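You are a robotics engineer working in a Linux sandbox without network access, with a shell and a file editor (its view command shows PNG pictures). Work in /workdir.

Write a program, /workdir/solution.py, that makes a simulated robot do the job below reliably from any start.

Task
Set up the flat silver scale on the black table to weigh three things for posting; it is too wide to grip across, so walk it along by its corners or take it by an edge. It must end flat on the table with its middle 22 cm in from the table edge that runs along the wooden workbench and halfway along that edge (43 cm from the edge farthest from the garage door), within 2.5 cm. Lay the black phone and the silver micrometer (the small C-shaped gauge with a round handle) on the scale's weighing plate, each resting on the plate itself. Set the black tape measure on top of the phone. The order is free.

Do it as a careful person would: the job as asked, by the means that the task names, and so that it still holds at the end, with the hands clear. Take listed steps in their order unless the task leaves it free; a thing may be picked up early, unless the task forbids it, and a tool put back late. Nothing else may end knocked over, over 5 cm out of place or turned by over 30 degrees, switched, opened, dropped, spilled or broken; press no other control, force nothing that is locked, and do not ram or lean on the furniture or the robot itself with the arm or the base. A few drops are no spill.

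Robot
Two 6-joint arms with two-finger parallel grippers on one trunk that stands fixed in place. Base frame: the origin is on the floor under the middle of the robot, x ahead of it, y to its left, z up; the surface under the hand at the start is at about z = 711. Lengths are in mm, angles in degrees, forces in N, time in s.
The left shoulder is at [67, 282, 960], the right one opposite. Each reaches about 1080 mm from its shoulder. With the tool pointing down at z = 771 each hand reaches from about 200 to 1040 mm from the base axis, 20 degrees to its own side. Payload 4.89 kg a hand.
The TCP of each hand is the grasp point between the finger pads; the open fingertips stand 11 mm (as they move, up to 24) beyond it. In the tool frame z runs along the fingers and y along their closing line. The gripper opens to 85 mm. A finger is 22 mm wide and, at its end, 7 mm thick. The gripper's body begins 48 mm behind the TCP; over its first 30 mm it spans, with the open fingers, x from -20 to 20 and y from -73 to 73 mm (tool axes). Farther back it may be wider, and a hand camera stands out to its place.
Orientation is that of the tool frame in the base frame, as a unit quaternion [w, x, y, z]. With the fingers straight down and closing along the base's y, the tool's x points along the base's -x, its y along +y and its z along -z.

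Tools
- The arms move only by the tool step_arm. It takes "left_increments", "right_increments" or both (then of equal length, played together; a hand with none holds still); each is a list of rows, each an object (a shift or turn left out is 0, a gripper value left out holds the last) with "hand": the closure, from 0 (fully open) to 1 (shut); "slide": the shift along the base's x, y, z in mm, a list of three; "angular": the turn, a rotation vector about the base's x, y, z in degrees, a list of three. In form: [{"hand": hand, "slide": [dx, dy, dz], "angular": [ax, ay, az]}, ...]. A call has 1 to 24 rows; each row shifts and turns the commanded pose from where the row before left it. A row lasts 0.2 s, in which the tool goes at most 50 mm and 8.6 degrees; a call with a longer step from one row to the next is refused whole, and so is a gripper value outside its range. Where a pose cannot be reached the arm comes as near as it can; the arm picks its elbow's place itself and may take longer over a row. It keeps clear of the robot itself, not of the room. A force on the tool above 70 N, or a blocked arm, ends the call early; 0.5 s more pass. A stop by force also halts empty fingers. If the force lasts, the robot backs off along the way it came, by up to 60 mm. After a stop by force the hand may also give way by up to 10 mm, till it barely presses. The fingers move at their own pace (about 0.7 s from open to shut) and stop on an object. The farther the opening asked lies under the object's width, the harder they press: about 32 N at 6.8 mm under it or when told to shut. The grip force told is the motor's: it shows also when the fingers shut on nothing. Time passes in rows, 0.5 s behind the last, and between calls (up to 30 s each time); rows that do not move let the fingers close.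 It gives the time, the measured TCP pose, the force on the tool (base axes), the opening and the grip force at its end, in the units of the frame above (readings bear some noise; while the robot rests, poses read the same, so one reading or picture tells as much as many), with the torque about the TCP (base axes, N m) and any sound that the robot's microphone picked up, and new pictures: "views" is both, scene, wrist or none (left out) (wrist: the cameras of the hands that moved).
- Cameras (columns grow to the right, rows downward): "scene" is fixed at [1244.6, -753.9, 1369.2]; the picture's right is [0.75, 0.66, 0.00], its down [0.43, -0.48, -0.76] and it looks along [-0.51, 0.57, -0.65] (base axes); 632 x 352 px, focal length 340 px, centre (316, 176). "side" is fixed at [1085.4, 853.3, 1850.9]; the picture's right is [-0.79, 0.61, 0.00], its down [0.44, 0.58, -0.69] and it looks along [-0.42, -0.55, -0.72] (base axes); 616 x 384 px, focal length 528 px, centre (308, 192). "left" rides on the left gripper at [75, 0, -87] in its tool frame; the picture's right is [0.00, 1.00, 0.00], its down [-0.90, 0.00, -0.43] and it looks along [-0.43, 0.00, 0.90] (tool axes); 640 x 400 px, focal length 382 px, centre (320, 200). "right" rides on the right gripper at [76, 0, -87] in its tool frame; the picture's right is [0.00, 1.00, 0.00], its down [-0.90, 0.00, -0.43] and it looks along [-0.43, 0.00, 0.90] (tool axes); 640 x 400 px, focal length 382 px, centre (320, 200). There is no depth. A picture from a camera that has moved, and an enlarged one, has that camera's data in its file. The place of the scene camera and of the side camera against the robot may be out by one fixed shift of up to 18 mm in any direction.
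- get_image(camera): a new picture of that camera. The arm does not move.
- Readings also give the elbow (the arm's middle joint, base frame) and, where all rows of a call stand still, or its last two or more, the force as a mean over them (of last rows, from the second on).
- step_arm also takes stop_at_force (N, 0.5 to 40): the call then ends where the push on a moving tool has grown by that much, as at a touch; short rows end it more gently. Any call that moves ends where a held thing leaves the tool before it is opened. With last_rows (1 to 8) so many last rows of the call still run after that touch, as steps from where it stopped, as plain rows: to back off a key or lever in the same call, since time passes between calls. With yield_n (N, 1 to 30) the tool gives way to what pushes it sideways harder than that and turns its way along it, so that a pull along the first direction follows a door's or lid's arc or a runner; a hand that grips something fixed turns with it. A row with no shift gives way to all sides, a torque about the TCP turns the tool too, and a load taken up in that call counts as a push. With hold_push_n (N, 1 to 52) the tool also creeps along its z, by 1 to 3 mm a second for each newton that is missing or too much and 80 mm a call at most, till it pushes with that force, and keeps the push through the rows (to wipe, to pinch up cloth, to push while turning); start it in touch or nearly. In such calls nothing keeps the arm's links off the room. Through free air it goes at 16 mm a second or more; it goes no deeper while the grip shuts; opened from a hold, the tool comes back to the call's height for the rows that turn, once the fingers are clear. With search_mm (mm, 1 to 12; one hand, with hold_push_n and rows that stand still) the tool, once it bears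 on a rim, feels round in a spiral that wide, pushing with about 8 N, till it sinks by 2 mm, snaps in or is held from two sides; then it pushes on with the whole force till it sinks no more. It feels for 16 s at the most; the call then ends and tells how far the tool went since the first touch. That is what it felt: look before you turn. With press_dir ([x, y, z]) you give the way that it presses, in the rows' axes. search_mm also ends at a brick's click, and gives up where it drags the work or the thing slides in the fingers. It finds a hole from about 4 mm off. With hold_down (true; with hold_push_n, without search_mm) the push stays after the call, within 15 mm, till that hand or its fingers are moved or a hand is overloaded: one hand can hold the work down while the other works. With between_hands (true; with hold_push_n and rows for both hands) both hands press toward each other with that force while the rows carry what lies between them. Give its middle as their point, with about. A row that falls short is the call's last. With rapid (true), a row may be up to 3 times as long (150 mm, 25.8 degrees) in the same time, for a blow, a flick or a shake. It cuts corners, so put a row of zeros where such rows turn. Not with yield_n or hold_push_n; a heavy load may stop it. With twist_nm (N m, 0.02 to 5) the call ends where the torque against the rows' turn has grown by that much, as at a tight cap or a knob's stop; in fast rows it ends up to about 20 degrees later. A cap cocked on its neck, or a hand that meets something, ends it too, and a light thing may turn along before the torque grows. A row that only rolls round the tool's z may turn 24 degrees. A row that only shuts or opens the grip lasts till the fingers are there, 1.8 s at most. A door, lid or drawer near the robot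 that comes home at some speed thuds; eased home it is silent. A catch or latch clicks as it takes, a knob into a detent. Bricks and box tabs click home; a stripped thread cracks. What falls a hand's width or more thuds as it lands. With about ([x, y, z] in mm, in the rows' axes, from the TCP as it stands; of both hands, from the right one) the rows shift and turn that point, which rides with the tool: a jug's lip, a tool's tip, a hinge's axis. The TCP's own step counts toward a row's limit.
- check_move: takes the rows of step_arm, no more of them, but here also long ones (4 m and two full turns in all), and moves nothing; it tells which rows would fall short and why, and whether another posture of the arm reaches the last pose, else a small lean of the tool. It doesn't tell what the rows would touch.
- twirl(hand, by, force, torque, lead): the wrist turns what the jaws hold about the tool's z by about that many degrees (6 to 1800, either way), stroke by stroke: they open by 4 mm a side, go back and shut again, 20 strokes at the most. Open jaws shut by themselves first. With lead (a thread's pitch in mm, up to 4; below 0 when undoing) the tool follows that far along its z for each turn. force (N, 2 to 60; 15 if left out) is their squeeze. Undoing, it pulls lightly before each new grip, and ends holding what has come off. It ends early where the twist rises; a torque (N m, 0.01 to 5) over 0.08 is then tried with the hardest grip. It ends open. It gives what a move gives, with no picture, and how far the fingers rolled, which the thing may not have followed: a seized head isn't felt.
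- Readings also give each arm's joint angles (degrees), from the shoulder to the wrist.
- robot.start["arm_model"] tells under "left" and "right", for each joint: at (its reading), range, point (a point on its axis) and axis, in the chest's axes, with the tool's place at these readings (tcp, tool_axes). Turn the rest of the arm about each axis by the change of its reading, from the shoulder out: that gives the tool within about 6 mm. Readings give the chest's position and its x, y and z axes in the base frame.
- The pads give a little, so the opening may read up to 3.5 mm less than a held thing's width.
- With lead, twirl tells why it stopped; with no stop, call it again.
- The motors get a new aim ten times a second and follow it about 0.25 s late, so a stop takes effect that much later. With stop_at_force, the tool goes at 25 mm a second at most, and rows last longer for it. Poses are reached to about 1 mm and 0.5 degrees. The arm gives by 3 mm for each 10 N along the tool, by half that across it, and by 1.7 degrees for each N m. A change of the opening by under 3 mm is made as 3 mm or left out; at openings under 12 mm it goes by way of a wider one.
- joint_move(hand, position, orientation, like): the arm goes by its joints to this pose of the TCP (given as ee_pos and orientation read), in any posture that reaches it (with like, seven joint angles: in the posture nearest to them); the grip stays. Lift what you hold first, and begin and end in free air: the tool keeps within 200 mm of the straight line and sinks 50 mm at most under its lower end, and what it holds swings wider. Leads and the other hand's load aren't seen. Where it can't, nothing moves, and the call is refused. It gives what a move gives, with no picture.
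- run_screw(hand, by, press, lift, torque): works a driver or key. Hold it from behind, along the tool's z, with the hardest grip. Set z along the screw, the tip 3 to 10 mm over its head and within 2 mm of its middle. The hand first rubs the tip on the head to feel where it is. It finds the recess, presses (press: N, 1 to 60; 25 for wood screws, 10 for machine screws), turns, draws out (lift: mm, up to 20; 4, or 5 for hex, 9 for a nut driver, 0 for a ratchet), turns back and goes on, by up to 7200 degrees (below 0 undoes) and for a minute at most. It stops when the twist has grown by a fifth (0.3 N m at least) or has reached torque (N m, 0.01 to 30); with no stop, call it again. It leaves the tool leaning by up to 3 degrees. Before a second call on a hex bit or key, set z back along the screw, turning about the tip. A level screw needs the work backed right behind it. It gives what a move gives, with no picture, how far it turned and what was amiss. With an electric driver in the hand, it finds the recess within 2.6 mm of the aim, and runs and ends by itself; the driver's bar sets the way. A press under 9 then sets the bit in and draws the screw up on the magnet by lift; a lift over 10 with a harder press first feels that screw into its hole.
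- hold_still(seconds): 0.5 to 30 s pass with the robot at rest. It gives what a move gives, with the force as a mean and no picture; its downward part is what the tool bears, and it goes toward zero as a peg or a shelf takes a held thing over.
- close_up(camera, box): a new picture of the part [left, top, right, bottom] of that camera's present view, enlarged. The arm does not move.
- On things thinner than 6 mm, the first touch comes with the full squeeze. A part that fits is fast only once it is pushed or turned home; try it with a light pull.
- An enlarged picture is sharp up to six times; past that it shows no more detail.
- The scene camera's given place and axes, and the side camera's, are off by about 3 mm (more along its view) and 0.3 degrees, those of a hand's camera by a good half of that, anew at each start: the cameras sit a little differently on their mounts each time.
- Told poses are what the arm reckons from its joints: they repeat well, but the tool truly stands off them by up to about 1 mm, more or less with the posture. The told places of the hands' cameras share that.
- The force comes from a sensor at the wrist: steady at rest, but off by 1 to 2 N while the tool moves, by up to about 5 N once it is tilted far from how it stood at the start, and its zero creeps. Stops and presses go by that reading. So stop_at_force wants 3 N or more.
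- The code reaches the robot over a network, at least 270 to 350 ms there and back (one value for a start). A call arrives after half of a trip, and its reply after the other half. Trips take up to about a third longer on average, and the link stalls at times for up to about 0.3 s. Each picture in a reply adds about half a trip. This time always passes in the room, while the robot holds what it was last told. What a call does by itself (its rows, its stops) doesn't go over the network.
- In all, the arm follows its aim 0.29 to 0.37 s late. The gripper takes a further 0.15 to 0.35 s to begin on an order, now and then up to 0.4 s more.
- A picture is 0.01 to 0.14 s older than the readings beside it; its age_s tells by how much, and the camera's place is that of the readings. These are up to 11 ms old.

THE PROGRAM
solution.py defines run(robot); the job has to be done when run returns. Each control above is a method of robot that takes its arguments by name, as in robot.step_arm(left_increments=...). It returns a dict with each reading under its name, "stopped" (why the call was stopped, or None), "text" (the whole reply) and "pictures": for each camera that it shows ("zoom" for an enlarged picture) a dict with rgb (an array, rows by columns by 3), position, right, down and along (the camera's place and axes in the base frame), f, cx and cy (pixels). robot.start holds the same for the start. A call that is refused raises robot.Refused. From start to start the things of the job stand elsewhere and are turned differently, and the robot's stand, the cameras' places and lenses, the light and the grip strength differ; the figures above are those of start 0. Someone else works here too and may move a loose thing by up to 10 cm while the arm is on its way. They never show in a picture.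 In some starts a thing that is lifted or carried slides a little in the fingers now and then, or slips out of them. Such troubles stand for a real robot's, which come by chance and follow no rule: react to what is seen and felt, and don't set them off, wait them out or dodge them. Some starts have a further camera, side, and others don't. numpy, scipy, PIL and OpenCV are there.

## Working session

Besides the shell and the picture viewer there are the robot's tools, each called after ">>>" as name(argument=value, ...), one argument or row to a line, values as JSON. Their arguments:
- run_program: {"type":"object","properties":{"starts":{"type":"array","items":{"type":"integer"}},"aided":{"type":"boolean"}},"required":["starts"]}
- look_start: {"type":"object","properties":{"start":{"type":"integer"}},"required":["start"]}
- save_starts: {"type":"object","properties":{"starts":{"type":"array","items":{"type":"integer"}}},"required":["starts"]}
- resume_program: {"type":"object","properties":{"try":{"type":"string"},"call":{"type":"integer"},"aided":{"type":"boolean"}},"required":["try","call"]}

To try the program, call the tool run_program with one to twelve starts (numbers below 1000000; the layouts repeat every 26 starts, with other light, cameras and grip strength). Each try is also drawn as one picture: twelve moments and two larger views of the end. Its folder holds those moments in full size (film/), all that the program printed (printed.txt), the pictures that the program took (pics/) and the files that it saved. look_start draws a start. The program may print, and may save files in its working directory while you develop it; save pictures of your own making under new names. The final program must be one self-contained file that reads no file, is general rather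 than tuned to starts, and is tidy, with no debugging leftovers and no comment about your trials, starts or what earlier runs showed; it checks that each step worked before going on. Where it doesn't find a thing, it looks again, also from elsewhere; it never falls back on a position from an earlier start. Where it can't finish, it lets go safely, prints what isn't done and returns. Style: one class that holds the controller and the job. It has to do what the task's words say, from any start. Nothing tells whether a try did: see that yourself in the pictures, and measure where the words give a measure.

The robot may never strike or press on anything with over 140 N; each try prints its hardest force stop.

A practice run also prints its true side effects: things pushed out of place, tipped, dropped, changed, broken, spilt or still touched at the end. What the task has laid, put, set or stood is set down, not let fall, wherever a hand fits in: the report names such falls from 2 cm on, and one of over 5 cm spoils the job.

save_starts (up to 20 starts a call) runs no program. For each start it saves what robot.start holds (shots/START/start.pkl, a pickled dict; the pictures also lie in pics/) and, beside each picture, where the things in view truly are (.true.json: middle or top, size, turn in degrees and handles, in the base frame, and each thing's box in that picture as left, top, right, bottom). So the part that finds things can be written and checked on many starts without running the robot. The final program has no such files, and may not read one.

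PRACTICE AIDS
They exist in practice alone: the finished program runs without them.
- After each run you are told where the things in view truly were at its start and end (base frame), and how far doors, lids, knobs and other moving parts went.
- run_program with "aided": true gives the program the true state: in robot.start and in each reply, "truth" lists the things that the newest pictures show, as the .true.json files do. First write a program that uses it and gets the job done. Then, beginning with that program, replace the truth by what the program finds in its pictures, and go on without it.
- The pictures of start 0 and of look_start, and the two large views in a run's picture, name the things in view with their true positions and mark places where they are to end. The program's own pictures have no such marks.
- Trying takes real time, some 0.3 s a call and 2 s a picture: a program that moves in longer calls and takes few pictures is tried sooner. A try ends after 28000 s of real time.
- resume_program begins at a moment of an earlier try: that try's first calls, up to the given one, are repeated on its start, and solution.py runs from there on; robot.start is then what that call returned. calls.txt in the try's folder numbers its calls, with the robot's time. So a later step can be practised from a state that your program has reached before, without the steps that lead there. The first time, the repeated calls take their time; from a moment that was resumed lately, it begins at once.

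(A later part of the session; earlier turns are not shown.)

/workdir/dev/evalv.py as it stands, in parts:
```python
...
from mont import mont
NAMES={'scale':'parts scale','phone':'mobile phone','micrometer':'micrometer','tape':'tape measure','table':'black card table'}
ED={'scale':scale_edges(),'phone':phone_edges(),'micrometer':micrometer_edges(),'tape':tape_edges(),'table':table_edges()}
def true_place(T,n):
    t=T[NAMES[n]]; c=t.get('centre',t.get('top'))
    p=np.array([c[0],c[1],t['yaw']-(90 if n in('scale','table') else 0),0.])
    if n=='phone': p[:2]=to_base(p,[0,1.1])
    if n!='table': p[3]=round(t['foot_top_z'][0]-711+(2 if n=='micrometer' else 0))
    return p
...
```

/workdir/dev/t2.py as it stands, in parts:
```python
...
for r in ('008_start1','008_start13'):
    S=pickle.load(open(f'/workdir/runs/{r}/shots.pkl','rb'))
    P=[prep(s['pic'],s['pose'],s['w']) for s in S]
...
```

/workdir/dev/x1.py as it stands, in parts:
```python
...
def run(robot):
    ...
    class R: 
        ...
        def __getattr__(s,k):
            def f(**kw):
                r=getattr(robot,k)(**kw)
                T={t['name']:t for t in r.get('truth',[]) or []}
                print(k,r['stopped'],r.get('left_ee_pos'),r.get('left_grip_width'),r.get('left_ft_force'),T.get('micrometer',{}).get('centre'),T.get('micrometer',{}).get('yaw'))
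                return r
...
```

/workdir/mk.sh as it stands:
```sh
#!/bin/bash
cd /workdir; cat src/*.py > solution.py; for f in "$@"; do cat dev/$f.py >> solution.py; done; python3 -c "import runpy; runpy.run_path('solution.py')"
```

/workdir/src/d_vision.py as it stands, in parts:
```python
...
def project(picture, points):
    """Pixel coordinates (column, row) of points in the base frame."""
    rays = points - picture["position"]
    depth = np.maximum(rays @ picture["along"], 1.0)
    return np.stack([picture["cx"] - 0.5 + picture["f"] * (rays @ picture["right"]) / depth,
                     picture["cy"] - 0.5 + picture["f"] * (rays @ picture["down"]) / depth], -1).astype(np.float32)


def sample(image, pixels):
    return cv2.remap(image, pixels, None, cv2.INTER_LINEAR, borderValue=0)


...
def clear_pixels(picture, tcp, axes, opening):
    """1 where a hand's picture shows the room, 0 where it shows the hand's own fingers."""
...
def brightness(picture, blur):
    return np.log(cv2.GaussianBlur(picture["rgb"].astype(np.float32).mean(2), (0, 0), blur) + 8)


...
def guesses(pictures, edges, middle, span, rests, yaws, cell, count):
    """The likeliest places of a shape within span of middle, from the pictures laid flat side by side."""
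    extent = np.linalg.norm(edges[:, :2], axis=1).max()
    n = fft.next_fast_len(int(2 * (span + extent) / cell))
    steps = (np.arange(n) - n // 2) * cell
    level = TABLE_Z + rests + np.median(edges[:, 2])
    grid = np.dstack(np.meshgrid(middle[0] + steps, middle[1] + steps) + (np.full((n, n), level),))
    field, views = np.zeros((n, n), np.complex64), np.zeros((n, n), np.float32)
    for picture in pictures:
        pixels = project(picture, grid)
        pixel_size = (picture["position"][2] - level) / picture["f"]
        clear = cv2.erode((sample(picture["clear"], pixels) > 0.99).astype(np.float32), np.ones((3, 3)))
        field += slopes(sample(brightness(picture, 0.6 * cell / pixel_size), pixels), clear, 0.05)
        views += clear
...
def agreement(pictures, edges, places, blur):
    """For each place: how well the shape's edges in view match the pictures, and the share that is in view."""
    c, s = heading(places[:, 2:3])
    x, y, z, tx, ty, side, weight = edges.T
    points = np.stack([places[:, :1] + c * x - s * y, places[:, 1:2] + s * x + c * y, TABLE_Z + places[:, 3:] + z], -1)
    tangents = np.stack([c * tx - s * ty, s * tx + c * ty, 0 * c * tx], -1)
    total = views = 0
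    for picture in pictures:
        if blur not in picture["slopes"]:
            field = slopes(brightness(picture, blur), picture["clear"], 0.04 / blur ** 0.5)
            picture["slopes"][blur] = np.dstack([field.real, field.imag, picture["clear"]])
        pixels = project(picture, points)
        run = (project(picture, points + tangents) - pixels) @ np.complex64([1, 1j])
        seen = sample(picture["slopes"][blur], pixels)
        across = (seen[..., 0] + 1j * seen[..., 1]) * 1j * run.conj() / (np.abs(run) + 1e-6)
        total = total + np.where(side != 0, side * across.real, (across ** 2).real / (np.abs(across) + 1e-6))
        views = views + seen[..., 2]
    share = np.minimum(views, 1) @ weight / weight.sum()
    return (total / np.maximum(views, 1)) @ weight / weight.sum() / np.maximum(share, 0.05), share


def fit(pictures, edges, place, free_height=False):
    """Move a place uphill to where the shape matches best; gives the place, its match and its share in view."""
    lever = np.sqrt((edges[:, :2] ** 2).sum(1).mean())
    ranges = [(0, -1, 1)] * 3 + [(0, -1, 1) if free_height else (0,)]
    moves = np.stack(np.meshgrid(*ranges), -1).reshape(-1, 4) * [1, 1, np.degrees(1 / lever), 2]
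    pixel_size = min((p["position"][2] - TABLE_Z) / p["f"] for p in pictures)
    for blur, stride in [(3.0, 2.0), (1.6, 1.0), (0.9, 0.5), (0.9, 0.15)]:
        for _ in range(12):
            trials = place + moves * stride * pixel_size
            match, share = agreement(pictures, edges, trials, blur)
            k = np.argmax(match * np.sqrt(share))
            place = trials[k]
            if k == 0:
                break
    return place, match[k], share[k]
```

View /tmp/m.png

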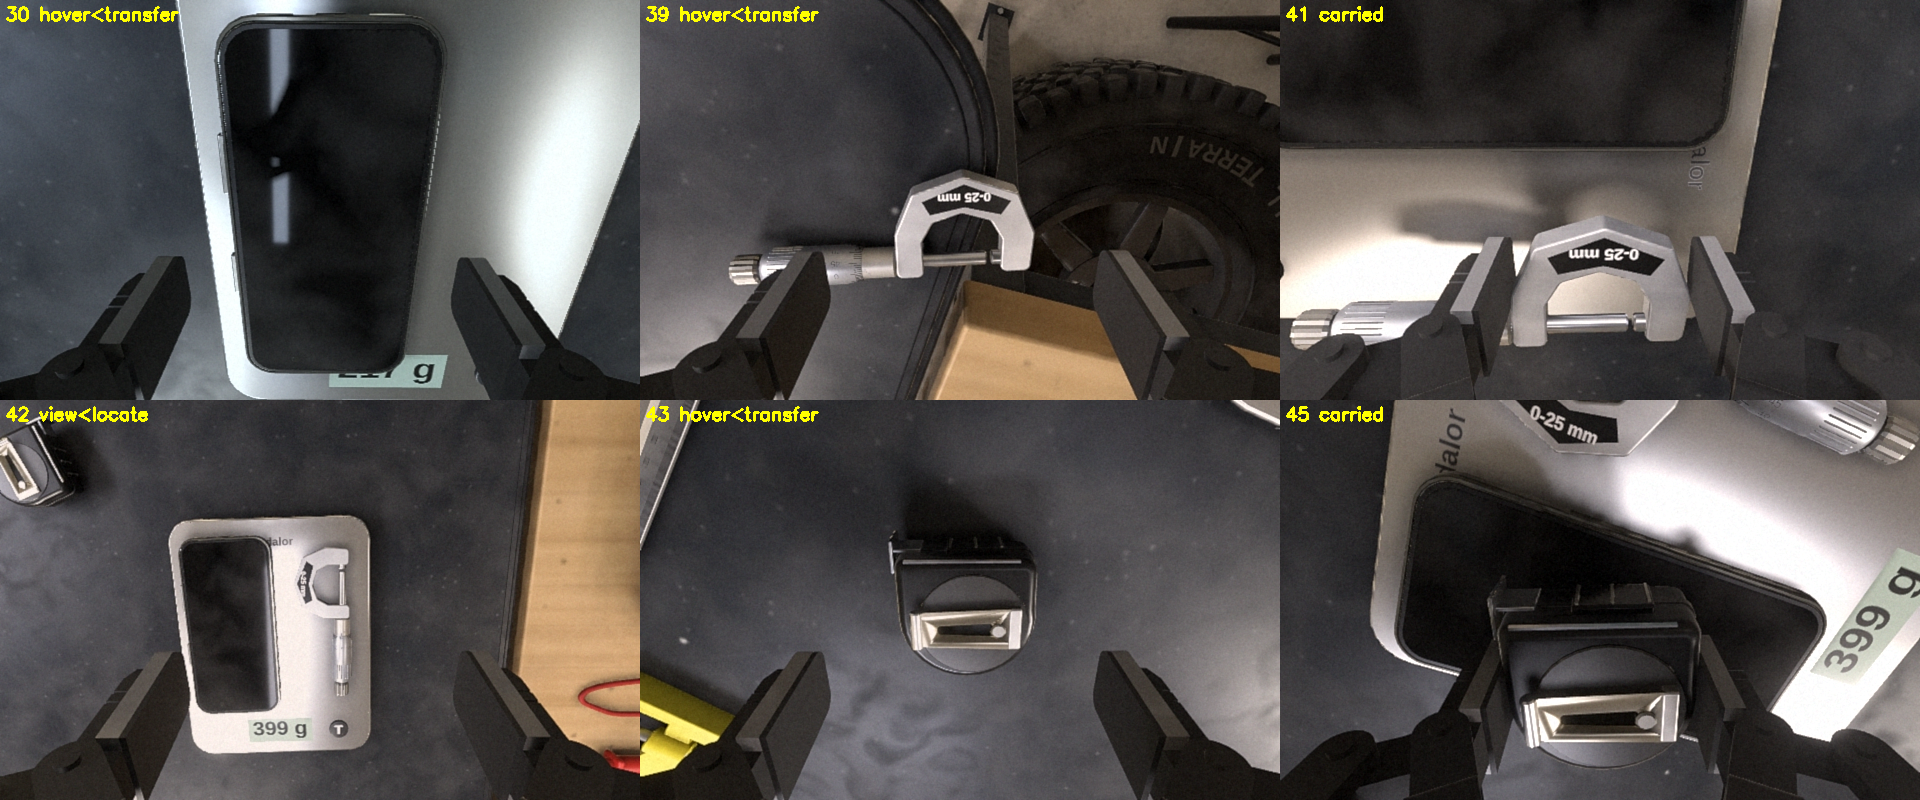

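```bash
cd /workdir && mkdir -p old && cp -r src old/src_v1 && rm src/e_arm.py && cat > src/a_head.py <<'EOF'
"""Set up the parts scale and load it with the phone, the micrometer and the tape measure.

Lengths are in mm, angles in degrees, forces in N. Heights count from the table top.
A thing's place is [x, y, yaw, height of what it rests on].
A hand's pose is [x, y, height, yaw, lean along x, lean along y].
"""
import cv2
import numpy as np
from numpy.linalg import norm
from scipy import fft
from scipy.spatial.transform import Rotation

TABLE_Z = 711.0
EOF
cat > src/b_geom.py <<'EOF'


# ------------------------------------------------------------------ geometry

def heading(angle):
    return np.array([np.cos(np.radians(angle)), np.sin(np.radians(angle))])


def bearing(vector):
    return np.degrees(np.arctan2(vector[1], vector[0]))


def wrap(angle, middle=0.0):
    return (angle - middle + 180) % 360 - 180 + middle


def turned(points, angle):
    c, s = heading(angle)
    return np.asarray(points, float) @ np.array([[c, s], [-s, c]])


def to_base(place, points):
    return turned(points, place[2]) + place[:2]


def arc(x, y, radius, first, last):
    angles = np.linspace(first, last, int(abs(last - first)) // 15 + 1)
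    return [(x, y) + radius * heading(a) for a in angles]


def oblong(half_x, half_y, radius=0.0, x=0.0, y=0.0):
    """Closed anticlockwise outline of a rectangle with rounded corners."""
    points = []
    for k, (sx, sy) in enumerate([(1, 1), (-1, 1), (-1, -1), (1, -1)]):
        points += arc(x + sx * (half_x - radius), y + sy * (half_y - radius), radius, 90 * k, 90 * k + 90)
    return np.array(points + points[:1])


def hull(points):
    return cv2.convexHull(np.array(points, np.float32))[:, 0]


def swept(polygon, way):
    return hull(np.r_[polygon, polygon + way])


def depth_in(polygon, point):
    """How far inside a convex polygon a point lies, below 0 outside."""
    return cv2.pointPolygonTest(hull(polygon), (float(point[0]), float(point[1])), True)


def gap(one, other):
    """Distance between two convex polygons, below 0 where they overlap."""
    return -depth_in((hull(one)[:, None] - hull(other)).reshape(-1, 2), (0, 0))


def tool_axes(pose):
    """Fingers down, the camera looking along the yaw, then tipped so that the fingers point along the lean."""
    tip = Rotation.from_rotvec([pose[5], -pose[4], 0], degrees=True)
    return (tip * Rotation.from_euler("z", pose[3], degrees=True)).as_matrix() @ np.diag([-1.0, 1, -1])


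def shifted(pose, way=(0, 0), up=0.0, turn=0.0):
    return pose + [way[0], way[1], up, turn, 0, 0]


def at_height(pose, height):
    return shifted(pose, up=height - pose[2])


def fingertip(opening):
    """How far the fingertips stand beyond the TCP; they swing on links 57 mm long."""
    return np.sqrt(57.0 ** 2 - (opening / 2 - 5) ** 2) - 32.9
EOF
cat > src/c_shapes.py <<'EOF'


# ------------------------------------------------------------------ the things, each in its own frame

def edge(points, height, side, spacing, weight=1.0):
    """Samples along a line as rows of x, y, height, tangent x, tangent y, side, weight.

    side is 1 where the line's left is the lighter, -1 where it is the darker, 0 where either may be.
    """
    points = np.array(points, float)
    run = np.r_[0, np.cumsum(norm(np.diff(points, axis=0), axis=1))]
    stops = np.linspace(0, run[-1], max(1, round(run[-1] / spacing)) + 1)
    ends = np.stack([np.interp(stops, run, points[:, k]) for k in (0, 1)], 1)
    tangent = np.diff(ends, axis=0)
    tangent /= norm(tangent, axis=1, keepdims=True)
    ones = np.ones((len(tangent), 1))
    return np.hstack([(ends[1:] + ends[:-1]) / 2, height * ones, tangent, side * ones, weight * ones])


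def table_edges():
    """x points away from the garage door, y toward the workbench, whose edge stands for the dark gap before it."""
    rim = (arc(-350, 350, 80, 90, 180) + arc(-350, -350, 80, 180, 270)
           + arc(350, -350, 80, 270, 360) + arc(350, 350, 80, 0, 60))
    return np.vstack([edge(rim, 0, -1, 8), edge([(-280, 440), (430, 440)], 0, 1, 8)])


def scale_edges(on_plate):
    """x points toward the display and the tare key."""
    return np.vstack([edge(oblong(109.6, 84.6, 20), 16.5, 1, 4),
                      edge(oblong(12, 30, x=86.5), 18, 0, 4, 0.7),
                      edge(arc(86, 55, 9, 0, 360), 20, -1, 3)])


def phone_edges(on_plate):
    """On the table the screen stands out against its frame, on the plate the whole body against the plate."""
    if on_plate:
        return edge(oblong(78.3, 37.9, 13), 7, -1, 3)
    return np.vstack([edge(oblong(75, 34.7, 10), 10.5, -1, 3), edge(oblong(78.3, 37.9, 13), 9.5, 0, 3, 0.6)])


def micrometer_edges(on_plate):
    """x runs from the handle to the anvil, y from the spindle to the bow with its black label."""
    side = 0 if on_plate else 1
    frame = [(-9.8, -23), (1.3, -23), (1.5, -4.6), (6.7, 4), (18.3, 8), (30.7, 4), (35.5, -5.6), (36.2, -22),
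             (48.8, -22), (49.5, -2.6), (41.3, 16), (19.7, 23.7), (-1.2, 17), (-9.8, -1.6), (-9.8, -10)]
    label = [(3.3, 14), (6, 8.3), (19.7, 11), (35, 7), (38.8, 13), (19.7, 21.2), (3.3, 14)]
    lines = [edge(frame, 11.5, side, 2.5), edge(label, 11.5, -1, 2.5, 2 if on_plate else 0.5),
             edge([(-80.5, -12), (-80.5, -22)], 10, side, 2.5)]
    for x0, x1, radius, height in [(3, 28, 3, 7), (-25, -11, 6.7, 8), (-66, -30, 8.7, 9), (-80, -70, 6.3, 10)]:
        lines += [edge([(x0, -17 - radius), (x1, -17 - radius)], height, side, 2.5),
                  edge([(x1, -17 + radius), (x0, -17 + radius)], height, side, 2.5)]
    return np.vstack(lines)


def tape_edges(on_plate):
    """The belt clip lies along x; the lock and the hook are on the flat -y side."""
    case = arc(1, -1, 26.7, 0, 180) + arc(-21.5, -23, 4, 180, 270) + arc(24.5, -23, 4, 270, 360) + [(27.7, -1)]
    clip = [(-20, -9.2), (22.8, -8.4), (22.8, 7), (-20, 7.6), (-20, -9.2)]
    slot = [(-8, -3.8), (12.5, -2.6), (12.5, 1), (-8, 2)]
    return np.vstack([edge(case, 26, 0, 2.5), edge(clip, 32, 1, 2), edge(slot, 32, -1, 2, 0.7),
                      edge(arc(-1, -1, 21.3, 30, 150), 28.5, 0, 2.5, 0.6),
                      edge(arc(-1, -1, 21.3, 210, 330), 28.5, 0, 2.5, 0.6),
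                      edge([(30.4, -32), (30.4, -20)], 20, 0, 2), edge([(18, -29.3), (28, -29.3)], 20, 0, 2)])


# edges: what a camera sees of it; match: how well they must fit; outline and top: the room that it takes;
# grip: the point between the fingers; closing: their line; width: what they shut on; tips: their height on it.
THINGS = {
    "scale": dict(edges=scale_edges, match=0.45, outline=oblong(110, 85, 20), top=18),
    "phone": dict(edges=phone_edges, match=0.40, outline=oblong(78.5, 39, 13, y=-1), top=11,
                  grip=(-2.1, 0), closing=90, width=76, tips=1.5),
    "micrometer": dict(edges=micrometer_edges, match=0.40, top=18,
                       outline=[(-81, -24), (-66, -26), (49, -23), (50, -2), (42, 16), (20, 24), (-2, 17), (-81, -10)],
                       grip=(19.8, 4.5), closing=0, width=59, tips=1.5),
    "tape": dict(edges=tape_edges, match=0.38, outline=oblong(28, 29, 4, 2, -3), top=33,
                 grip=(1, -3), closing=0, width=55, tips=6),
}
LOOSE = ("phone", "micrometer", "tape")
PHONE_KEYS = [(-39.5, -16.3), (12, 31)]  # spans along x, on the -y side; the grip lies between them

# Points of the plate's rim, with their outward direction, that are clear of the display and the tare key.
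RIM_HOLDS = ([((-110, y), 180) for y in range(-54, 55, 6)]
             + [((x, side * 85), side * 90) for x in range(-78, 43, 6) for side in (-1, 1)]
             + [((110, y), 0) for y in range(-54, 19, 6)]
             + [((-90, side * 65) + 20 * heading(side * a), side * a) for a in (120, 135, 150) for side in (-1, 1)])


def footprint(name, place):
    return to_base(place, THINGS[name]["outline"])
EOF
python3 - <<'EOF'
import re
s=open('/workdir/src/d_vision.py').read()
s=s.replace('np.linalg.norm','norm')
s=re.sub(r'def fingertip\(opening\):.*?\n\n\n','',s,flags=re.S)
s=s.replace('''    """Pixel coordinates (column, row) of points in the base frame."""
    rays = points - picture["position"]''','''    """Pixel coordinates (column, row) of points given by x, y and height."""
    rays = points - picture["position"]''')
s=s.replace('level = TABLE_Z + rests +','level = rests +').replace('TABLE_Z + places[:, 3:] + z','places[:, 3:] + z').replace('(p["position"][2] - TABLE_Z) / p["f"]','p["position"][2] / p["f"]')
s+='''

def key_contrast(picture, place):
    """How clearly the phone's side keys stand out where they belong if it lies at this place."""
    x, y = np.meshgrid(np.arange(-55.0, 47), np.arange(-40.5, -37.5, 0.5))
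    keys = sum((first < x[0]) & (x[0] < last) for first, last in PHONE_KEYS)
    points = np.dstack([to_base(place, np.dstack([x, y])), np.full(x.shape, place[3] + 7.5)])
    return np.abs(sample(brightness(picture, 0.9), project(picture, points)) @ (keys - keys.mean())).max() / keys.sum()


def clutter(pictures, polygon):
    """How much stands out from the bare table in a polygon; what no picture shows counts as clutter."""
    (x0, y0), (x1, y1) = polygon.min(0), polygon.max(0)
    grid = np.dstack(np.meshgrid(np.arange(x0, x1, 3), np.arange(y0, y1, 3), [0]))
    inside = cv2.fillConvexPoly(np.zeros(grid.shape[:2]), np.int32((hull(polygon) - (x0, y0)) / 3), 1) > 0
    total = views = 0
    for picture in pictures:
        pixels, window = project(picture, grid), np.ones((3, 3))
        clear = cv2.erode(sample(picture["clear"], pixels), window) > 0.99
        total = total + cv2.morphologyEx(sample(picture["smooth"], pixels), cv2.MORPH_GRADIENT, window) * clear
        views = views + clear
    return np.percentile(np.where(views > 0, total / np.maximum(views, 1), 1)[inside], 98)
'''
open('/workdir/src/d_vision.py','w').write(s)
EOF
cat > src/f_job.py <<'EOF'


# ------------------------------------------------------------------ the job

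OPEN = 85.0
TRAVEL_HEIGHT = 130
PARKED = {"left": np.array([420.0, 520, 350, 0, 0, 0]), "right": np.array([420.0, -420, 350, 0, 0, 0])}
OTHER = {"left": "right", "right": "left"}
SURVEYS = [[(380, 220), (660, 220), (960, 200), (800, -60), (560, -80)],
           [(420, 320), (700, 320), (1050, 300), (1000, 60), (700, 60), (400, 60), (450, -180), (750, -180)]]
GOAL = (0, 430 - 220)  # from the middle of the table, which measures 860 each way
ON_PLATE = {"phone": [(-18, -33, 0), (-18, -33, 180)], "micrometer": [(-33, 43, 180), (-3, 45, 0)]}
RIM_LEAN = 35
RIM_OPENING = 30
MOST_STEPS = 24


class Weighing:
    def __init__(self, robot):
        self.robot = robot
        self.readings = robot.start
        self.camera_shift = {}
        self.overview = []
        self.table = None
        self.places = {}

    # -------------------------------------------------------------- controller

    def pose(self, hand):
        """The measured pose, its yaw counted on through whole turns of the wrist."""
        w, x, y, z = self.readings[hand + "_orientation"]
        axes = Rotation.from_quat([x, y, z, w]).as_matrix()
        lean = np.degrees(np.arccos(min(1, -axes[2, 2]))) * heading(bearing(axes[:, 2]))
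        pose = np.r_[np.subtract(self.readings[hand + "_ee_pos"], (0, 0, TABLE_Z)), 0, lean]
        joints = self.readings[hand + "_joint angles"]
        pose[3] = wrap(-bearing(tool_axes(pose).T @ axes[:, 0]), WRIST[hand] * joints[6] - joints[0] * WRIST[hand])
        return pose

    def opening(self, hand):
        return self.readings[hand + "_grip_width"]

    def rows(self, hand, path, pace, swing=8.3):
        """Rows of at most pace mm and swing degrees that lead through the poses of a path."""
        pose, rows = self.pose(hand), []
        for goal in path:
            change = goal - pose
            count = int(max(norm(change[:3]) / pace, (abs(change[3]) + norm(change[4:])) / swing)) + 1
            for _ in range(count):
                turn = Rotation.from_matrix(tool_axes(pose + change / count) @ tool_axes(pose).T)
                rows.append({"slide": (change[:3] / count).tolist(), "angular": turn.as_rotvec(degrees=True).tolist()})
                pose = pose + change / count
        return rows

    def play(self, hand, rows, **options):
        for k in range(0, len(rows), 24):
            self.readings = self.robot.step_arm(**{hand + "_increments": rows[k:k + 24]}, **options)
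            if self.readings["stopped"]:
                break
        return self.readings["stopped"]

    def move(self, hand, *path, pace=45, **options):
        """Straight moves that have to arrive, unless stop_at_force ends them; tells whether it did."""
        stopped = self.play(hand, self.rows(hand, path, pace), **options)
        if stopped and options:
            return True
        miss = self.pose(hand) - path[-1]
        if stopped or norm(miss[:3]) > 5 or norm(miss[3:]) > 4:
            raise RuntimeError(f"the {hand} hand did not arrive: {stopped or 'out of reach'}")
        return False

    def feel(self, hand, pose, pace=1, force=5):
        return self.move(hand, pose, pace=pace, stop_at_force=force)

    def set_opening(self, hand, width):
        self.play(hand, [{"hand": float(np.clip(1 - width / OPEN, 0, 1))}, {}])

    def route(self, hand, pose):
        """The way to a pose over everything that lies on the table."""
        return [at_height(p, max(p[2], TRAVEL_HEIGHT)) for p in (self.pose(hand), pose)] + [pose]

    def park(self, hand):
        if norm(self.pose(hand) - PARKED[hand]) > 10:
            self.move(hand, *self.route(hand, PARKED[hand]))

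    def reaches(self, hand, first, *further):
        """Whether a hand can go through these poses once the other is parked."""
        self.park(OTHER[hand])
        rows = self.rows(hand, self.route(hand, first) + list(further), 200, 70)
        try:
            return "every row is in reach" in self.robot.check_move(**{hand + "_increments": rows})["text"]
        except self.robot.Refused:
            return False

    def travel(self, hand, pose):
        self.park(OTHER[hand])
        *over, last = self.route(hand, pose)
        if norm(self.pose(hand)[:2] - pose[:2]) < 15 and norm(self.pose(hand)[3:] - pose[3:]) < 10:
            over = []
        self.move(hand, *over, last)

    @staticmethod
    def hands_for(spot):
        return ("left", "right") if spot[1] > 100 else ("right", "left")

    # -------------------------------------------------------------- looking

    def picture(self, hand):
        self.play(hand, [{}])
        picture = dict(self.robot.get_image(camera=hand)["pictures"][hand], slopes={})
        pose = self.pose(hand)
        picture["position"] = np.subtract(picture["position"], (0, 0, TABLE_Z))
        picture["clear"] = clear_pixels(picture, pose[:3], tool_axes(pose), self.opening(hand))
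        picture["position"] += tool_axes(pose) @ self.camera_shift.get(hand, np.zeros(3))
        picture["smooth"] = brightness(picture, 1.6)
        return picture

    def view(self, spot, distance):
        """A picture of a spot on the table from as nearly straight above as an arm reaches."""
        for hand in self.hands_for(spot):
            for lean in (-25, -12, 0, 12, 25):
                pose = np.array([spot[0], spot[1], 0.0, 0, lean, 0])
                pose[:3] -= tool_axes(pose) @ (distance * np.array([-0.43, 0, 0.9]) + [75, 0, -87])
                if self.reaches(hand, pose, shifted(pose, (20, 0))):
                    self.travel(hand, pose)
                    if self.opening(hand) < OPEN - 3:
                        self.set_opening(hand, OPEN)
                    return self.picture(hand)
        raise RuntimeError("no camera can be brought over the table there")

    def supports(self, name):
        """What a thing may rest on, the highest first, as (name, height of its top)."""
        below = {"scale": [], "phone": ["scale"]}.get(name, ["phone", "scale"])
        return [(other, self.places[other][3] + THINGS[other]["top"]) for other in below if other in self.places]

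    def rest_height(self, name, spot):
        for other, height in self.supports(name):
            if depth_in(footprint(other, self.places[other]), spot) > 0:
                return height
        return 0

    def candidates(self, name, pictures, middle, span):
        """Where a thing may lie within span of middle, as (match, place), the likeliest first."""
        searches = [(middle, span, 0)]
        searches += [(self.places[other], 100, height) for other, height in self.supports(name)
                     if np.abs(self.places[other][:2] - middle[:2]).max() < span + 100]
        found = []
        for centre, reach, height in searches:
            edges = THINGS[name]["edges"](height > 0)
            yaws = np.arange(0, 180 if name == "phone" else 360, 6 if name == "tape" else 3)
            for guess in guesses(pictures, edges, centre, reach, height, yaws, 2.0, 4):
                for flip in (0, 180) if name == "scale" else (0,):
                    place, match, share = fit(pictures, edges, guess + [0, 0, flip, 0])
                    if self.rest_height(name, place) == height:
                        found.append((match * np.sqrt(share), place))
        return sorted(found, key=lambda f: -f[0])

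    def find(self, name, picture, near):
        """Search a picture for a thing; note its place and tell whether it was there."""
        for match, place in self.candidates(name, [picture], near, 130)[:1]:
            if match > THINGS[name]["match"]:
                if name == "phone":
                    place = max(place, place + [0, 0, 180, 0], key=lambda p: key_contrast(picture, p))
                self.places[name] = place
                return True
        return False

    def survey(self):
        """Find the table and every thing anew, each checked from close by; what is missed is sought from elsewhere."""
        self.places, self.overview = {}, []
        for spots in SURVEYS:
            self.overview += [self.view(spot, 420) for spot in spots]
            if self.table is None:
                edges = table_edges()
                starts = guesses(self.overview, edges, np.mean(spots, 0), 400, 0, np.arange(-15, 16), 5.0, 2)
                table, match, _ = max((fit(self.overview, edges, start) for start in starts), key=lambda f: f[1])
                if match < 0.35:
                    continue
                self.table = table
            for name in [n for n in THINGS if n not in self.places]:
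                for _, place in self.candidates(name, self.overview, self.table, 450)[:3]:
                    if self.find(name, self.view(place, 330), place):
                        break
            if len(self.places) == len(THINGS):
                return
        missing = ["table"] if self.table is None else [n for n in THINGS if n not in self.places]
        raise RuntimeError("not found: " + ", ".join(missing))

    def look(self, name):
        """Look at a thing again from above, and at all that should lie close to it."""
        spot = self.places[name][:2]
        picture = self.view(spot, 330)
        for other in THINGS:
            if norm(self.places[other][:2] - spot) < 120 and not self.find(other, picture, self.places[other]):
                return self.survey()

    def confirm(self, name, hand):
        """Make sure with a last picture that a thing still lies where the fingers expect it."""
        before = self.places[name]
        place, match, share = fit([self.picture(hand)], THINGS[name]["edges"](before[3] > 0), before)
        if match < 0.3 or norm(place[:2] - before[:2]) > 7:
            raise RuntimeError(f"the {name} is not where it was")

    # -------------------------------------------------------------- the scale

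    def goal(self):
        return to_base(self.table, GOAL)

    def drags(self):
        """Holds on the rim by which the scale slides straight to its goal, as (pose, areas swept), the best first."""
        place = self.places["scale"]
        way = self.goal() - place[:2]
        options = []
        for point, outward in RIM_HOLDS:
            hold = np.r_[to_base(place, point), place[2] + outward]
            ahead, aside = turned(hold[:2] - place[:2], -bearing(way))
            low = swept(to_base(hold, oblong(28, 15, x=28)), way)
            high = swept(to_base(hold, oblong(60, 30, x=60)), way)
            body = swept(footprint("scale", place), way)
            lanes = {name: [body, high if name == "tape" else low] for name in LOOSE}
            cost = abs(aside) + (30 + norm(way)) * (ahead < 0) + 5 * (outward % 90 > 0) + 20 * len(self.blockers(lanes))
            pose = np.r_[hold[:2] + 1.5 * heading(hold[2]), 32, wrap(hold[2] + 90), -RIM_LEAN * heading(hold[2])]
            options.append((cost, pose, lanes))
        return [option[1:] for option in sorted(options, key=lambda o: o[0])]

    def blockers(self, lanes):
        return [name for name in reversed(LOOSE)
                if min(gap(lane, footprint(name, self.places[name])) for lane in lanes[name]) < 8]

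    def move_scale(self):
        way = self.goal() - self.places["scale"][:2]
        for pose, lanes in self.drags()[:12]:
            for name in self.blockers(lanes):
                return self.transfer(name, self.free_places(name, lanes[name]))
            for hand in ("left", "right"):
                for yaw in sorted((pose[3], wrap(pose[3] + 180)), key=abs):
                    pose[3] = yaw
                    out = -20 * pose[4:] / RIM_LEAN
                    if self.reaches(hand, shifted(pose, out), pose, shifted(pose, way), shifted(pose, way + out),
                                    shifted(pose, way + out, TRAVEL_HEIGHT)):
                        return self.drag(hand, pose, way)
        raise RuntimeError("no hand reaches the rim of the scale")

    def drag(self, hand, pose, way):
        """Put one fingertip under the plate's rim and the other over it, pinch it and pull the scale along."""
        out = -17 * pose[4:] / RIM_LEAN
        self.travel(hand, shifted(pose, out, 60))
        self.set_opening(hand, RIM_OPENING)
        if self.feel(hand, shifted(pose, out, 4), pace=4):
            raise RuntimeError("something lies where the finger has to go")
        self.confirm("scale", hand)
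        if not self.feel(hand, shifted(pose, out, -7)):
            raise RuntimeError("the table was not felt")
        pose = at_height(pose, self.pose(hand)[2] + 1.2)
        try:
            self.move(hand, shifted(pose, out), pose, pace=3)
            self.set_opening(hand, 0)
            if self.opening(hand) < 7:
                raise RuntimeError("the fingers did not shut on the rim")
            self.play(hand, self.rows(hand, [shifted(self.pose(hand), way)], 10))
        finally:
            self.set_opening(hand, RIM_OPENING)
            self.move(hand, shifted(self.pose(hand), 1.2 * out, 1), pace=6)
        self.places["scale"][:2] += self.pose(hand)[:2] - pose[:2] - 1.2 * out
        self.look("scale")

    # -------------------------------------------------------------- the loose things

    def targets(self, name):
        """The places where a thing is to end."""
        if name == "tape":
            phone, yaw = self.places["phone"], self.places["tape"][2]
            return [np.r_[phone[:2], yaw + turn, phone[3] + THINGS["phone"]["top"]] for turn in (0, 90, -90)]
        scale = self.places["scale"]
        return [np.r_[to_base(scale, (x, y)), scale[2] + yaw, THINGS["scale"]["top"]] for x, y, yaw in ON_PLATE[name]]

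    def free_places(self, name, lanes):
        """Bare spots of the table near a thing, clear of the lanes and of the other things."""
        place, options = self.places[name], []
        taken = lanes + [footprint(other, self.places[other]) for other in THINGS]
        table = to_base(self.table, oblong(430, 430, 80))
        room = hull([corner + 20 * heading(a) for corner in THINGS[name]["outline"] for a in range(0, 360, 45)])
        for distance in range(60, 301, 30):
            for angle in range(0, 360, 15):
                for turn in (0, 45, -45, 90):
                    target = np.r_[place[:2] + distance * heading(angle), place[2] + turn, 0]
                    area = to_base(target, room)
                    if min(depth_in(table, p) for p in area) > 0 and all(gap(area, t) > 10 for t in taken):
                        options.append((distance + abs(turn) + 2000 * clutter(self.overview, area), target))
        return [target for _, target in sorted(options, key=lambda o: o[0])[:4]]

    @staticmethod
    def grip_pose(name, place, yaw):
        """The pose that grips a thing lying at place, turned whichever way is nearer to yaw."""
        thing = THINGS[name]
        return np.r_[to_base(place, thing["grip"]), place[3] + thing["tips"] + fingertip(thing["width"]),
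                     yaw + wrap(2 * (place[2] + thing["closing"] + 90 - yaw)) / 2, 0, 0]

    def plan_transfer(self, name, targets):
        """The hand, the yaw to grip with, the target and the turn on the way that suit the arms best."""
        place, options = self.places[name], []
        for rank, target in enumerate(targets):
            for near in (-180, 0, 180):
                start = self.grip_pose(name, place, near)
                turn = wrap(target[2] - place[2])
                camera = start[:2] - 100 * heading(start[3])
                cost = abs(turn) + abs(start[3]) / 2 + norm(camera - self.goal()) + 10 * rank
                options.append((cost, start, self.grip_pose(name, target, start[3] + turn), target, turn))
        for hand in self.hands_for(place):
            for _, start, end, target, turn in sorted(options, key=lambda o: o[0]):
                path = [shifted(pose, up=up, turn=spare) for pose in (start, end)
                        for up, spare in [(60, 6), (-6, -6), (60, 0)]]
                if self.reaches(hand, *path):
                    return hand, start[3], target, turn
        raise RuntimeError(f"no hand reaches both the {name} and its place")

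    def hover(self, name, hand, yaw, turn=0):
        """Stand just above a thing and find it again in the hand's picture."""
        before = self.places[name]
        self.travel(hand, shifted(at_height(self.grip_pose(name, before, yaw), before[3] + THINGS[name]["top"] + 42),
                                  turn=turn))
        if self.opening(hand) < OPEN - 3:
            self.set_opening(hand, OPEN)
        found = self.find(name, self.picture(hand), before)
        change = self.places[name] - before
        return found and norm(change[:2]) < 12 and abs(wrap(2 * change[2])) < 16

    def aim(self, name, hand, yaw):
        """Hover over a thing. Seeing it from two sides first tells how far the camera is off on its mount."""
        if hand in self.camera_shift:
            return self.hover(name, hand, yaw)
        pose = shifted(self.grip_pose(name, self.places[name], yaw), up=50)
        turns = (t for t in (180, -180, 140, -140) if self.reaches(hand, pose, shifted(pose, turn=1.03 * t)))
        if not self.hover(name, hand, yaw, next(turns, 0)):
            return False
        first, first_axes = self.places[name], tool_axes(self.pose(hand))
        if not self.hover(name, hand, yaw):
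            return False
        axes = tool_axes(self.pose(hand))
        shift = np.r_[np.linalg.lstsq((axes - first_axes)[:2, :2] + 1e-3, (first - self.places[name])[:2], None)[0], 0]
        if norm(shift) < 7:
            self.camera_shift[hand] = shift
            self.places[name][:2] += (axes @ shift)[:2]
        return True

    def transfer(self, name, targets):
        thing = THINGS[name]
        hand, yaw, target, turn = self.plan_transfer(name, targets)
        if not self.aim(name, hand, yaw):
            return self.look(name)
        place = self.places[name]
        start = self.grip_pose(name, place, yaw)
        end = self.grip_pose(name, target, start[3] + turn)
        wide = min(OPEN, thing["width"] + 12)
        self.move(hand, at_height(start, place[3] + thing["top"] + 28))
        self.set_opening(hand, wide)
        if self.feel(hand, start, pace=3, force=6):
            raise RuntimeError(f"a finger touched something on the way down to the {name}")
        self.confirm(name, hand)
        self.set_opening(hand, thing["width"] - 10)
        try:
            if not self.holds(name, hand):
                raise RuntimeError(f"the fingers did not shut on the {name}")
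            height = 8 + max(self.places[other][3] + THINGS[other]["top"] for other in THINGS if other != name)
            height = max(height, target[3] + 14, place[3] + 14)
            self.move(hand, shifted(start, up=height - place[3]), pace=10)
            self.move(hand, shifted(end, up=height - target[3]), pace=20)
            self.held(name, hand)
            if not self.holds(name, hand):
                raise RuntimeError(f"the {name} slipped out")
            if not (self.feel(hand, shifted(end, up=3), pace=3) or self.feel(hand, shifted(end, up=-6))):
                raise RuntimeError(f"nothing bears the {name} at its place")
        except RuntimeError:
            if self.holds(name, hand):
                self.feel(hand, at_height(self.pose(hand), start[2] - place[3] - 3), pace=2)
            raise
        finally:
            self.set_opening(hand, wide)
            self.move(hand, shifted(self.pose(hand), up=40), pace=10)
        self.places[name] = target
        self.look(name)

    def held(self, name, hand):
        pass

    def holds(self, name, hand):
        return abs(self.opening(hand) - THINGS[name]["width"]) < 5

    # -------------------------------------------------------------- the whole job

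    def is_done(self, name):
        if any(other not in self.places for other in THINGS):
            return False
        place = self.places[name]
        if name == "scale":
            loaded = any(self.places[other][3] > 0 for other in LOOSE)
            return norm(place[:2] - self.goal()) < (17 if loaded else 9)
        return any(place[3] == target[3] and norm(place[:2] - target[:2]) < 13 and abs(wrap(place[2] - target[2])) < 10
                   for target in self.targets(name))

    def open_steps(self):
        return [name for name in THINGS if not self.is_done(name)]

    def step(self):
        if len(self.places) < len(THINGS):
            return self.survey()
        name = self.open_steps()[0]
        if name == "scale":
            self.move_scale()
        else:
            self.transfer(name, self.targets(name))

    def run(self):
        for _ in range(MOST_STEPS):
            if not self.open_steps():
                break
            try:
                self.step()
            except (RuntimeError, self.robot.Refused) as trouble:
                print(f"Setback: {trouble}.")
                self.places, self.camera_shift = {}, {}
        for hand in PARKED:
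            self.park(hand)
        print("Not done:", ", ".join(self.open_steps())) if self.open_steps() else print("Done.")


def run(robot):
    Weighing(robot).run()
EOF
python3 -c "
import pickle
for s in (0,5,13):
  d=pickle.load(open(f'shots/{s}/start.pkl','rb'))
  for h in ('left','right'): print(d['arm_model'][h]['axis'][0],d['arm_model'][h]['axis'][6],d['arm_model'][h]['at'],d[h+'_orientation'])"
```

```text
[0.0, 0.0, -1.0] [0.0011, 0.0001, 1.0] [-2.74, 1.29, 0.0, 114.61, 115.84, 90.0, -2.72] [-0.001, 0.0, 1.0, 0.0]
[0.0, 0.0, 1.0] [0.0018, -0.0015, -1.0] [19.77, 15.24, 0.0, 98.53, 113.84, 90.11, 19.88] [0.001, 0.001, 1.0, -0.001]
[0.0, 0.0, -1.0] [0.0002, 0.0001, 1.0] [-8.07, 18.13, 0.0, 91.33, 109.45, 90.0, -8.07] [0.0, 0.0, 1.0, 0.0]
[0.0, 0.0, 1.0] [0.0002, 0.0001, -1.0] [13.01, 7.83, 0.0, 105.78, 113.62, 90.0, 13.03] [0.0, 0.0, 1.0, 0.0]
[0.0, 0.0, -1.0] [-0.0025, 0.001, 1.0] [-12.72, 18.17, 0.0, 101.29, 119.59, 89.91, -12.55] [0.001, -0.002, 1.0, -0.001]
[0.0, 0.0, 1.0] [0.0006, -0.0001, -1.0] [22.41, 15.67, 0.0, 90.26, 105.96, 90.02, 22.4] [0.0, 0.0, 1.0, 0.0]
```

```bash
cd /workdir && python3 - <<'EOF'
s=open('src/f_job.py').read()
s=s.replace('OTHER = {"left": "right", "right": "left"}\n','OTHER = {"left": "right", "right": "left"}\nWRIST_SENSE = {"left": 1, "right": -1}\n')
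s=s.replace('WRIST[hand] * joints[6] - joints[0] * WRIST[hand])','WRIST_SENSE[hand] * (joints[6] - joints[0]))')
open('src/f_job.py','w').write(s)
EOF
cat > dev/log.py <<'EOF'


# ---- development logging
import pickle, sys, time, traceback
CRUTCH=False
NAMES={'scale':'parts scale','phone':'mobile phone','micrometer':'micrometer','tape':'tape measure','table':'black card table'}
def true_place(T,n):
    t=T.get(NAMES[n])
    if not t: return np.full(4,np.nan)
    c=t.get('centre',t.get('top'))
    p=np.array([c[0],c[1],t['yaw']-(90 if n in('scale','table') else 0),0.])
    if n=='phone': p[:2]=to_base(p,[0,1.1])
    if n!='table': p[3]=round(t['foot_top_z'][0]-711+(2 if n=='micrometer' else 0))
    return p
def fm(v): return '('+' '.join(f'{x:.0f}' for x in v)+')'
def f1(v): return '('+' '.join(f'{x:.1f}' for x in v)+')'
class Spy:
    def __init__(s,r): s._r=r; s.start=r.start; s.Refused=r.Refused; s.T={}; s.n=0; s.last={}; s.r=r.start; s.track=[]; s.see(r.start,'start')
    def see(s,r,k):
        for t in r.get('truth',[]) or []: s.T[t['name']]=t
        if 'left_ee_pos' not in r: return
        s.r=r; who=[f.name for f in traceback.extract_stack()[-7:-2]]
        s.track.append((s.n,who,{k:v for k,v in r.items() if k not in('pictures','truth','arm_model','text')},{n:s.T.get(NAMES[n]) for n in THINGS}))
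        if r.get('stopped') and 'force on the tool changed' not in r['stopped']: print(f'  [{s.n}] STOP',r['stopped'][:90])
        if r.get('sound'): print(f'  [{s.n}] SOUND',r['sound'])
        for n in THINGS:
            p=true_place(s.T,n)
            if np.isnan(p[0]): continue
            q=s.last.setdefault(n,p)
            if norm((p-q)[[0,1,3]])>4 or abs(wrap(p[2]-q[2]))>4:
                d=min(norm(np.array(r[h+'_ee_pos'])-[q[0],q[1],711+q[3]]) for h in PARKED)
                print(f'  [{s.n}] MOVED {n} {fm(q)}->{fm(p)} tilt {s.T[NAMES[n]].get("tilt")} hand {d:.0f} w {r["left_grip_width"]:.0f}/{r["right_grip_width"]:.0f} in',who[-4:-1]); s.last[n]=p
    def __getattr__(s,k):
        def f(**kw):
            r=getattr(s._r,k)(**kw); s.n+=1; s.see(r,k); return r
        return f
class Logged(Weighing):
    shots=[]
    def picture(s,hand):
        p=super().picture(hand)
        s.shots.append(dict(tag=sys._getframe(1).f_code.co_name+'<'+sys._getframe(2).f_code.co_name,cam=hand,call=s.robot.n,pic={k:v for k,v in p.items() if k not in('slopes','clear','smooth')},pose=s.pose(hand),w=s.opening(hand),truth={k:v for k,v in s.robot.T.items() if k in NAMES.values()},places={k:v.copy() for k,v in s.places.items()}))
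        p['no']=len(s.shots)-1
        return p
    def candidates(s,*a):
        s.cand=super().candidates(*a); return s.cand
    def find(s,name,picture,near):
        ok=super().find(name,picture,near)
        tp=true_place(s.robot.T,name); pl=s.places[name] if ok else s.cand[0][1] if s.cand else tp*np.nan
        e=pl-tp; e[2]=wrap(e[2]); bad=not ok or norm(e[:2])>8 or abs(wrap(2*e[2]))>16
        print(f'  [{s.robot.n}] #{picture["no"]}',sys._getframe(1).f_code.co_name,name,'ok' if ok else 'MISS',f'{s.cand[0][0]:.2f}' if s.cand else '-',fm(pl),'err',f1(e),'BAD' if bad and not np.isnan(tp[0]) else '')
        if CRUTCH and bad and norm(tp[:2]-near[:2])<130 and s.robot.T[NAMES[name]].get('tilt',0)<8:
            tp[3]=s.rest_height(name,tp); s.places[name]=tp; return True
        return ok
    def transfer(s,name,targets):
        print(f'[{s.robot.n}] transfer',name,fm(s.places[name]),'->',fm(targets[0]) if targets else None); return super().transfer(name,targets)
    def plan_transfer(s,*a):
        r=super().plan_transfer(*a); print('   plan',r[0],round(r[1]),'turn',round(r[3])); return r
    def drag(s,hand,pose,way):
        print(f'[{s.robot.n}] drag',hand,fm(pose),'way',fm(way)); return super().drag(hand,pose,way)
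    def survey(s):
        print(f'[{s.robot.n}] survey'); return super().survey()
    def set_opening(s,hand,w):
        o=s.opening(hand); f=s.readings[hand+'_ft_force']; super().set_opening(hand,w)
        if w<80 and (o<20 or w<o-11 and o<86 and w!=RIM_OPENING and abs(s.opening(hand)-w)>2): print(f'   fingers {o:.1f}->{s.opening(hand):.1f}',f1(f),f1(s.readings[hand+'_ft_force']))
    def held(s,name,hand):
        if CRUTCH: s.picture(hand); s.shots[-1]['tag']='carried'
def run(robot):
    import contextlib
    j=Logged(Spy(robot)); t0=time.time()
    with open('log.txt','w',buffering=1) as f, contextlib.redirect_stdout(f):
        try: j.run()
        except Exception: traceback.print_exc(file=f); raise
        finally:
            if j.table is not None: print('table err',f1(j.table-true_place(j.robot.T,'table')),'real',round(time.time()-t0),'cpu',round(time.process_time()))
            pickle.dump(j.shots,open('shots.pkl','wb')); pickle.dump(j.robot.track,open('track.pkl','wb'))
EOF
echo "CRUTCH=True" > dev/crutch.py; ./mk.sh log crutch
```

```text
(no output)
```

>>> run_program(
  starts=[1,13],
  aided=true,
)

```text
start 1: the program ran to its end; ended at 621 s after 372 calls; force stops 0; side effects: none; picture: runs/014_start1/film.png
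truly, at the start (base frame, mm): parts scale middle [887.0, 31.0, 720.0], turned 90.0 degrees; black card table top [616.0, -66.0, 711.0], turned 90.0 degrees; mobile phone middle [675.0, -46.0, 716.0], turned -14.0 degrees; parts scale pan top [869.0, 31.0, 729.0], turned 90.0 degrees; micrometer middle [267.0, 224.0, 718.0], turned -143.0 degrees; tape measure middle [468.0, -24.0, 728.0], turned -66.0 degrees; phone volume key middle [638.0, -77.0, 717.0], slid to -0.0 (shut 0.0, open 1.0); phone power key middle [687.0, -89.0, 717.0], slid to -0.0 (shut 0.0, open 1.0); yellow square head middle [338.0, -190.0, 721.0], slid to -0.0 (shut -20.0, open 301.0); test supply middle [513.0, 540.0, 763.0], turned 90.0 degrees; combination square middle [331.0, -40.0, 717.0], turned 76.0 degrees; test supply power key middle [595.0, 576.0, 738.0], slid to -0.0 (shut 0.0, open 2.0); red test probe middle [750.0, 497.0, 722.0], turned -90.0 degrees; sway bar middle [768.0, -490.0, 757.0], turned 99.0 degrees; loom connector middle [828.0, -320.0, 802.0], turned to -1.1 degrees (shut -15.0, open 60.0); short bush bracket middle [327.0, -419.0, 780.0], turned to 0.0 degrees (shut 0.0, open 45.0)
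truly, at the end (base frame, mm): parts scale middle [623.0, 139.0, 720.0], turned 87.0 degrees; black card table top [616.0, -66.0, 711.0], turned 90.0 degrees; mobile phone middle [604.0, 108.0, 734.0], turned -2.0 degrees; parts scale pan top [605.0, 140.0, 729.0], turned 87.0 degrees; micrometer middle [594.0, 185.0, 736.0], turned 178.0 degrees; tape measure middle [604.0, 107.0, 756.0], turned -66.0 degrees; test supply plug middle [367.0, 670.0, 811.0], turned 90.0 degrees; short bush bracket middle [327.0, -419.0, 780.0], turned to 0.0 degrees (shut 0.0, open 45.0); test supply middle [513.0, 540.0, 763.0], turned 90.0 degrees; blue bleed nipple cap middle [577.0, -470.0, 788.0], turned 99.0 degrees; test supply power key middle [595.0, 576.0, 738.0], slid to -0.0 (shut 0.0, open 2.0); far sway bar arm middle [234.0, -544.0, 753.0], turned to -0.1 degrees (shut 0.0, open 25.0); yellow square head middle [338.0, -190.0, 721.0], slid to -0.0 (shut -20.0, open 301.0); sway bar middle [768.0, -490.0, 757.0], turned 99.0 degrees; square lock nut middle [329.0, -179.0, 724.0], turned to 180.0 degrees (shut 0.0, open 180.0)
truly, parts that move: phone volume key slides from 0 (shut) to 1 (open) mm: -0 at the start, -0 to -0 on the way, -0 at the end; phone power key slides from 0 (shut) to 1 (open) mm: -0 at the start, -0 to -0 on the way, -0 at the end; yellow square head slides from -20 (shut) to 301 (open) mm: -0 at the start, -0 to -0 on the way, -0 at the end; test supply power key slides from 0 (shut) to 2 (open) mm: -0 at the start, -0 to -0 on the way, -0 at the end; loom connector turns from -15 (shut) to 60 (open) degrees: -1.1 at the start, -1.1 to -1.1 on the way, -1.1 at the end; short bush bracket turns from 0 (shut) to 45 (open) degrees: 0 at the start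, 0 to 0 on the way, 0 at the end; far sway bar arm turns from 0 (shut) to 25 (open) degrees: -0.1 at the start, -0.1 to -0.1 on the way, -0.1 at the end; micrometer thimble turns from 0 (shut) to 18000 (open) degrees: 1441.2 at the start, 1421.6 to 1441.2 on the way, 1421.7 at the end

start 13: the program ran to its end; ended at 1032 s after 636 calls; force stops 0; side effects: none; picture: runs/014_start13/film.png
truly, at the start (base frame, mm): parts scale middle [714.0, 283.0, 720.0], turned 90.0 degrees; black card table top [616.0, -66.0, 711.0], turned 90.0 degrees; mobile phone middle [525.0, -50.0, 716.0], turned -22.0 degrees; parts scale pan top [696.0, 283.0, 729.0], turned 90.0 degrees; micrometer middle [417.0, 230.0, 718.0], turned 172.0 degrees; tape measure middle [485.0, -199.0, 728.0], turned 42.0 degrees; red test probe middle [750.0, 497.0, 722.0], turned -90.0 degrees; test supply middle [513.0, 540.0, 763.0], turned 90.0 degrees; test supply power key middle [595.0, 576.0, 738.0], slid to -0.0 (shut 0.0, open 2.0); parts scale tare button middle [800.0, 338.0, 730.0], slid to -0.0 (shut 0.0, open 2.0); phone power key middle [531.0, -95.0, 717.0], slid to -0.0 (shut 0.0, open 1.0); phone volume key middle [484.0, -76.0, 717.0], slid to -0.0 (shut 0.0, open 1.0); micrometer ratchet middle [492.0, 237.0, 721.0], turned to 0.0 degrees (shut 0.0, open 360.0); two-core probe lead middle [682.0, 657.0, 714.0]; tape hook middle [512.0, -207.0, 725.0], slid to -0.0 (shut 0.0, open 210.0); micrometer thimble middle [464.0, 241.0, 720.0], turned to 1441.2 degrees (shut 0.0, open 18000.0)
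truly, at the end (base frame, mm): parts scale middle [621.0, 147.0, 720.0], turned 88.0 degrees; black card table top [616.0, -66.0, 711.0], turned 90.0 degrees; mobile phone middle [525.0, -50.0, 716.0], turned -22.0 degrees; parts scale pan top [603.0, 147.0, 729.0], turned 88.0 degrees; micrometer middle [417.0, 230.0, 718.0], turned 172.0 degrees; tape measure middle [485.0, -199.0, 728.0], turned 42.0 degrees; short bush bracket middle [327.0, -419.0, 780.0], turned to 0.0 degrees (shut 0.0, open 45.0); test supply middle [513.0, 540.0, 763.0], turned 90.0 degrees; blue bleed nipple cap middle [577.0, -470.0, 788.0], turned 99.0 degrees; test supply power key middle [595.0, 576.0, 738.0], slid to -0.0 (shut 0.0, open 2.0); far sway bar arm middle [234.0, -544.0, 753.0], turned to -0.1 degrees (shut 0.0, open 25.0); tape lock slide middle [501.0, -222.0, 725.0], slid to 0.0 (shut 0.0, open 6.0); tape hook middle [512.0, -207.0, 725.0], slid to -0.0 (shut 0.0, open 210.0); yellow square head middle [338.0, -190.0, 721.0], slid to -0.0 (shut -20.0, open 301.0); sway bar middle [768.0, -490.0, 757.0], turned 99.0 degrees; square lock nut middle [329.0, -179.0, 724.0], turned to 180.0 degrees (shut 0.0, open 180.0)
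truly, parts that move: test supply power key slides from 0 (shut) to 2 (open) mm: -0 at the start, -0 to -0 on the way, -0 at the end; parts scale tare button slides from 0 (shut) to 2 (open) mm: -0 at the start, -0 to -0 on the way, -0 at the end; phone power key slides from 0 (shut) to 1 (open) mm: -0 at the start, -0 to -0 on the way, -0 at the end; phone volume key slides from 0 (shut) to 1 (open) mm: -0 at the start, -0 to -0 on the way, -0 at the end; micrometer ratchet turns from 0 (shut) to 360 (open) degrees: 0 at the start, 0 to 0 on the way, 0 at the end; tape hook slides from 0 (shut) to 210 (open) mm: -0 at the start, -0 to -0 on the way, -0 at the end; micrometer thimble turns from 0 (shut) to 18000 (open) degrees: 1441.2 at the start, 1441.2 to 1441.2 on the way, 1441.2 at the end; short bush bracket turns from 0 (shut) to 45 (open) degrees: 0 at the start, 0 to 0 on the way, 0 at the end
```

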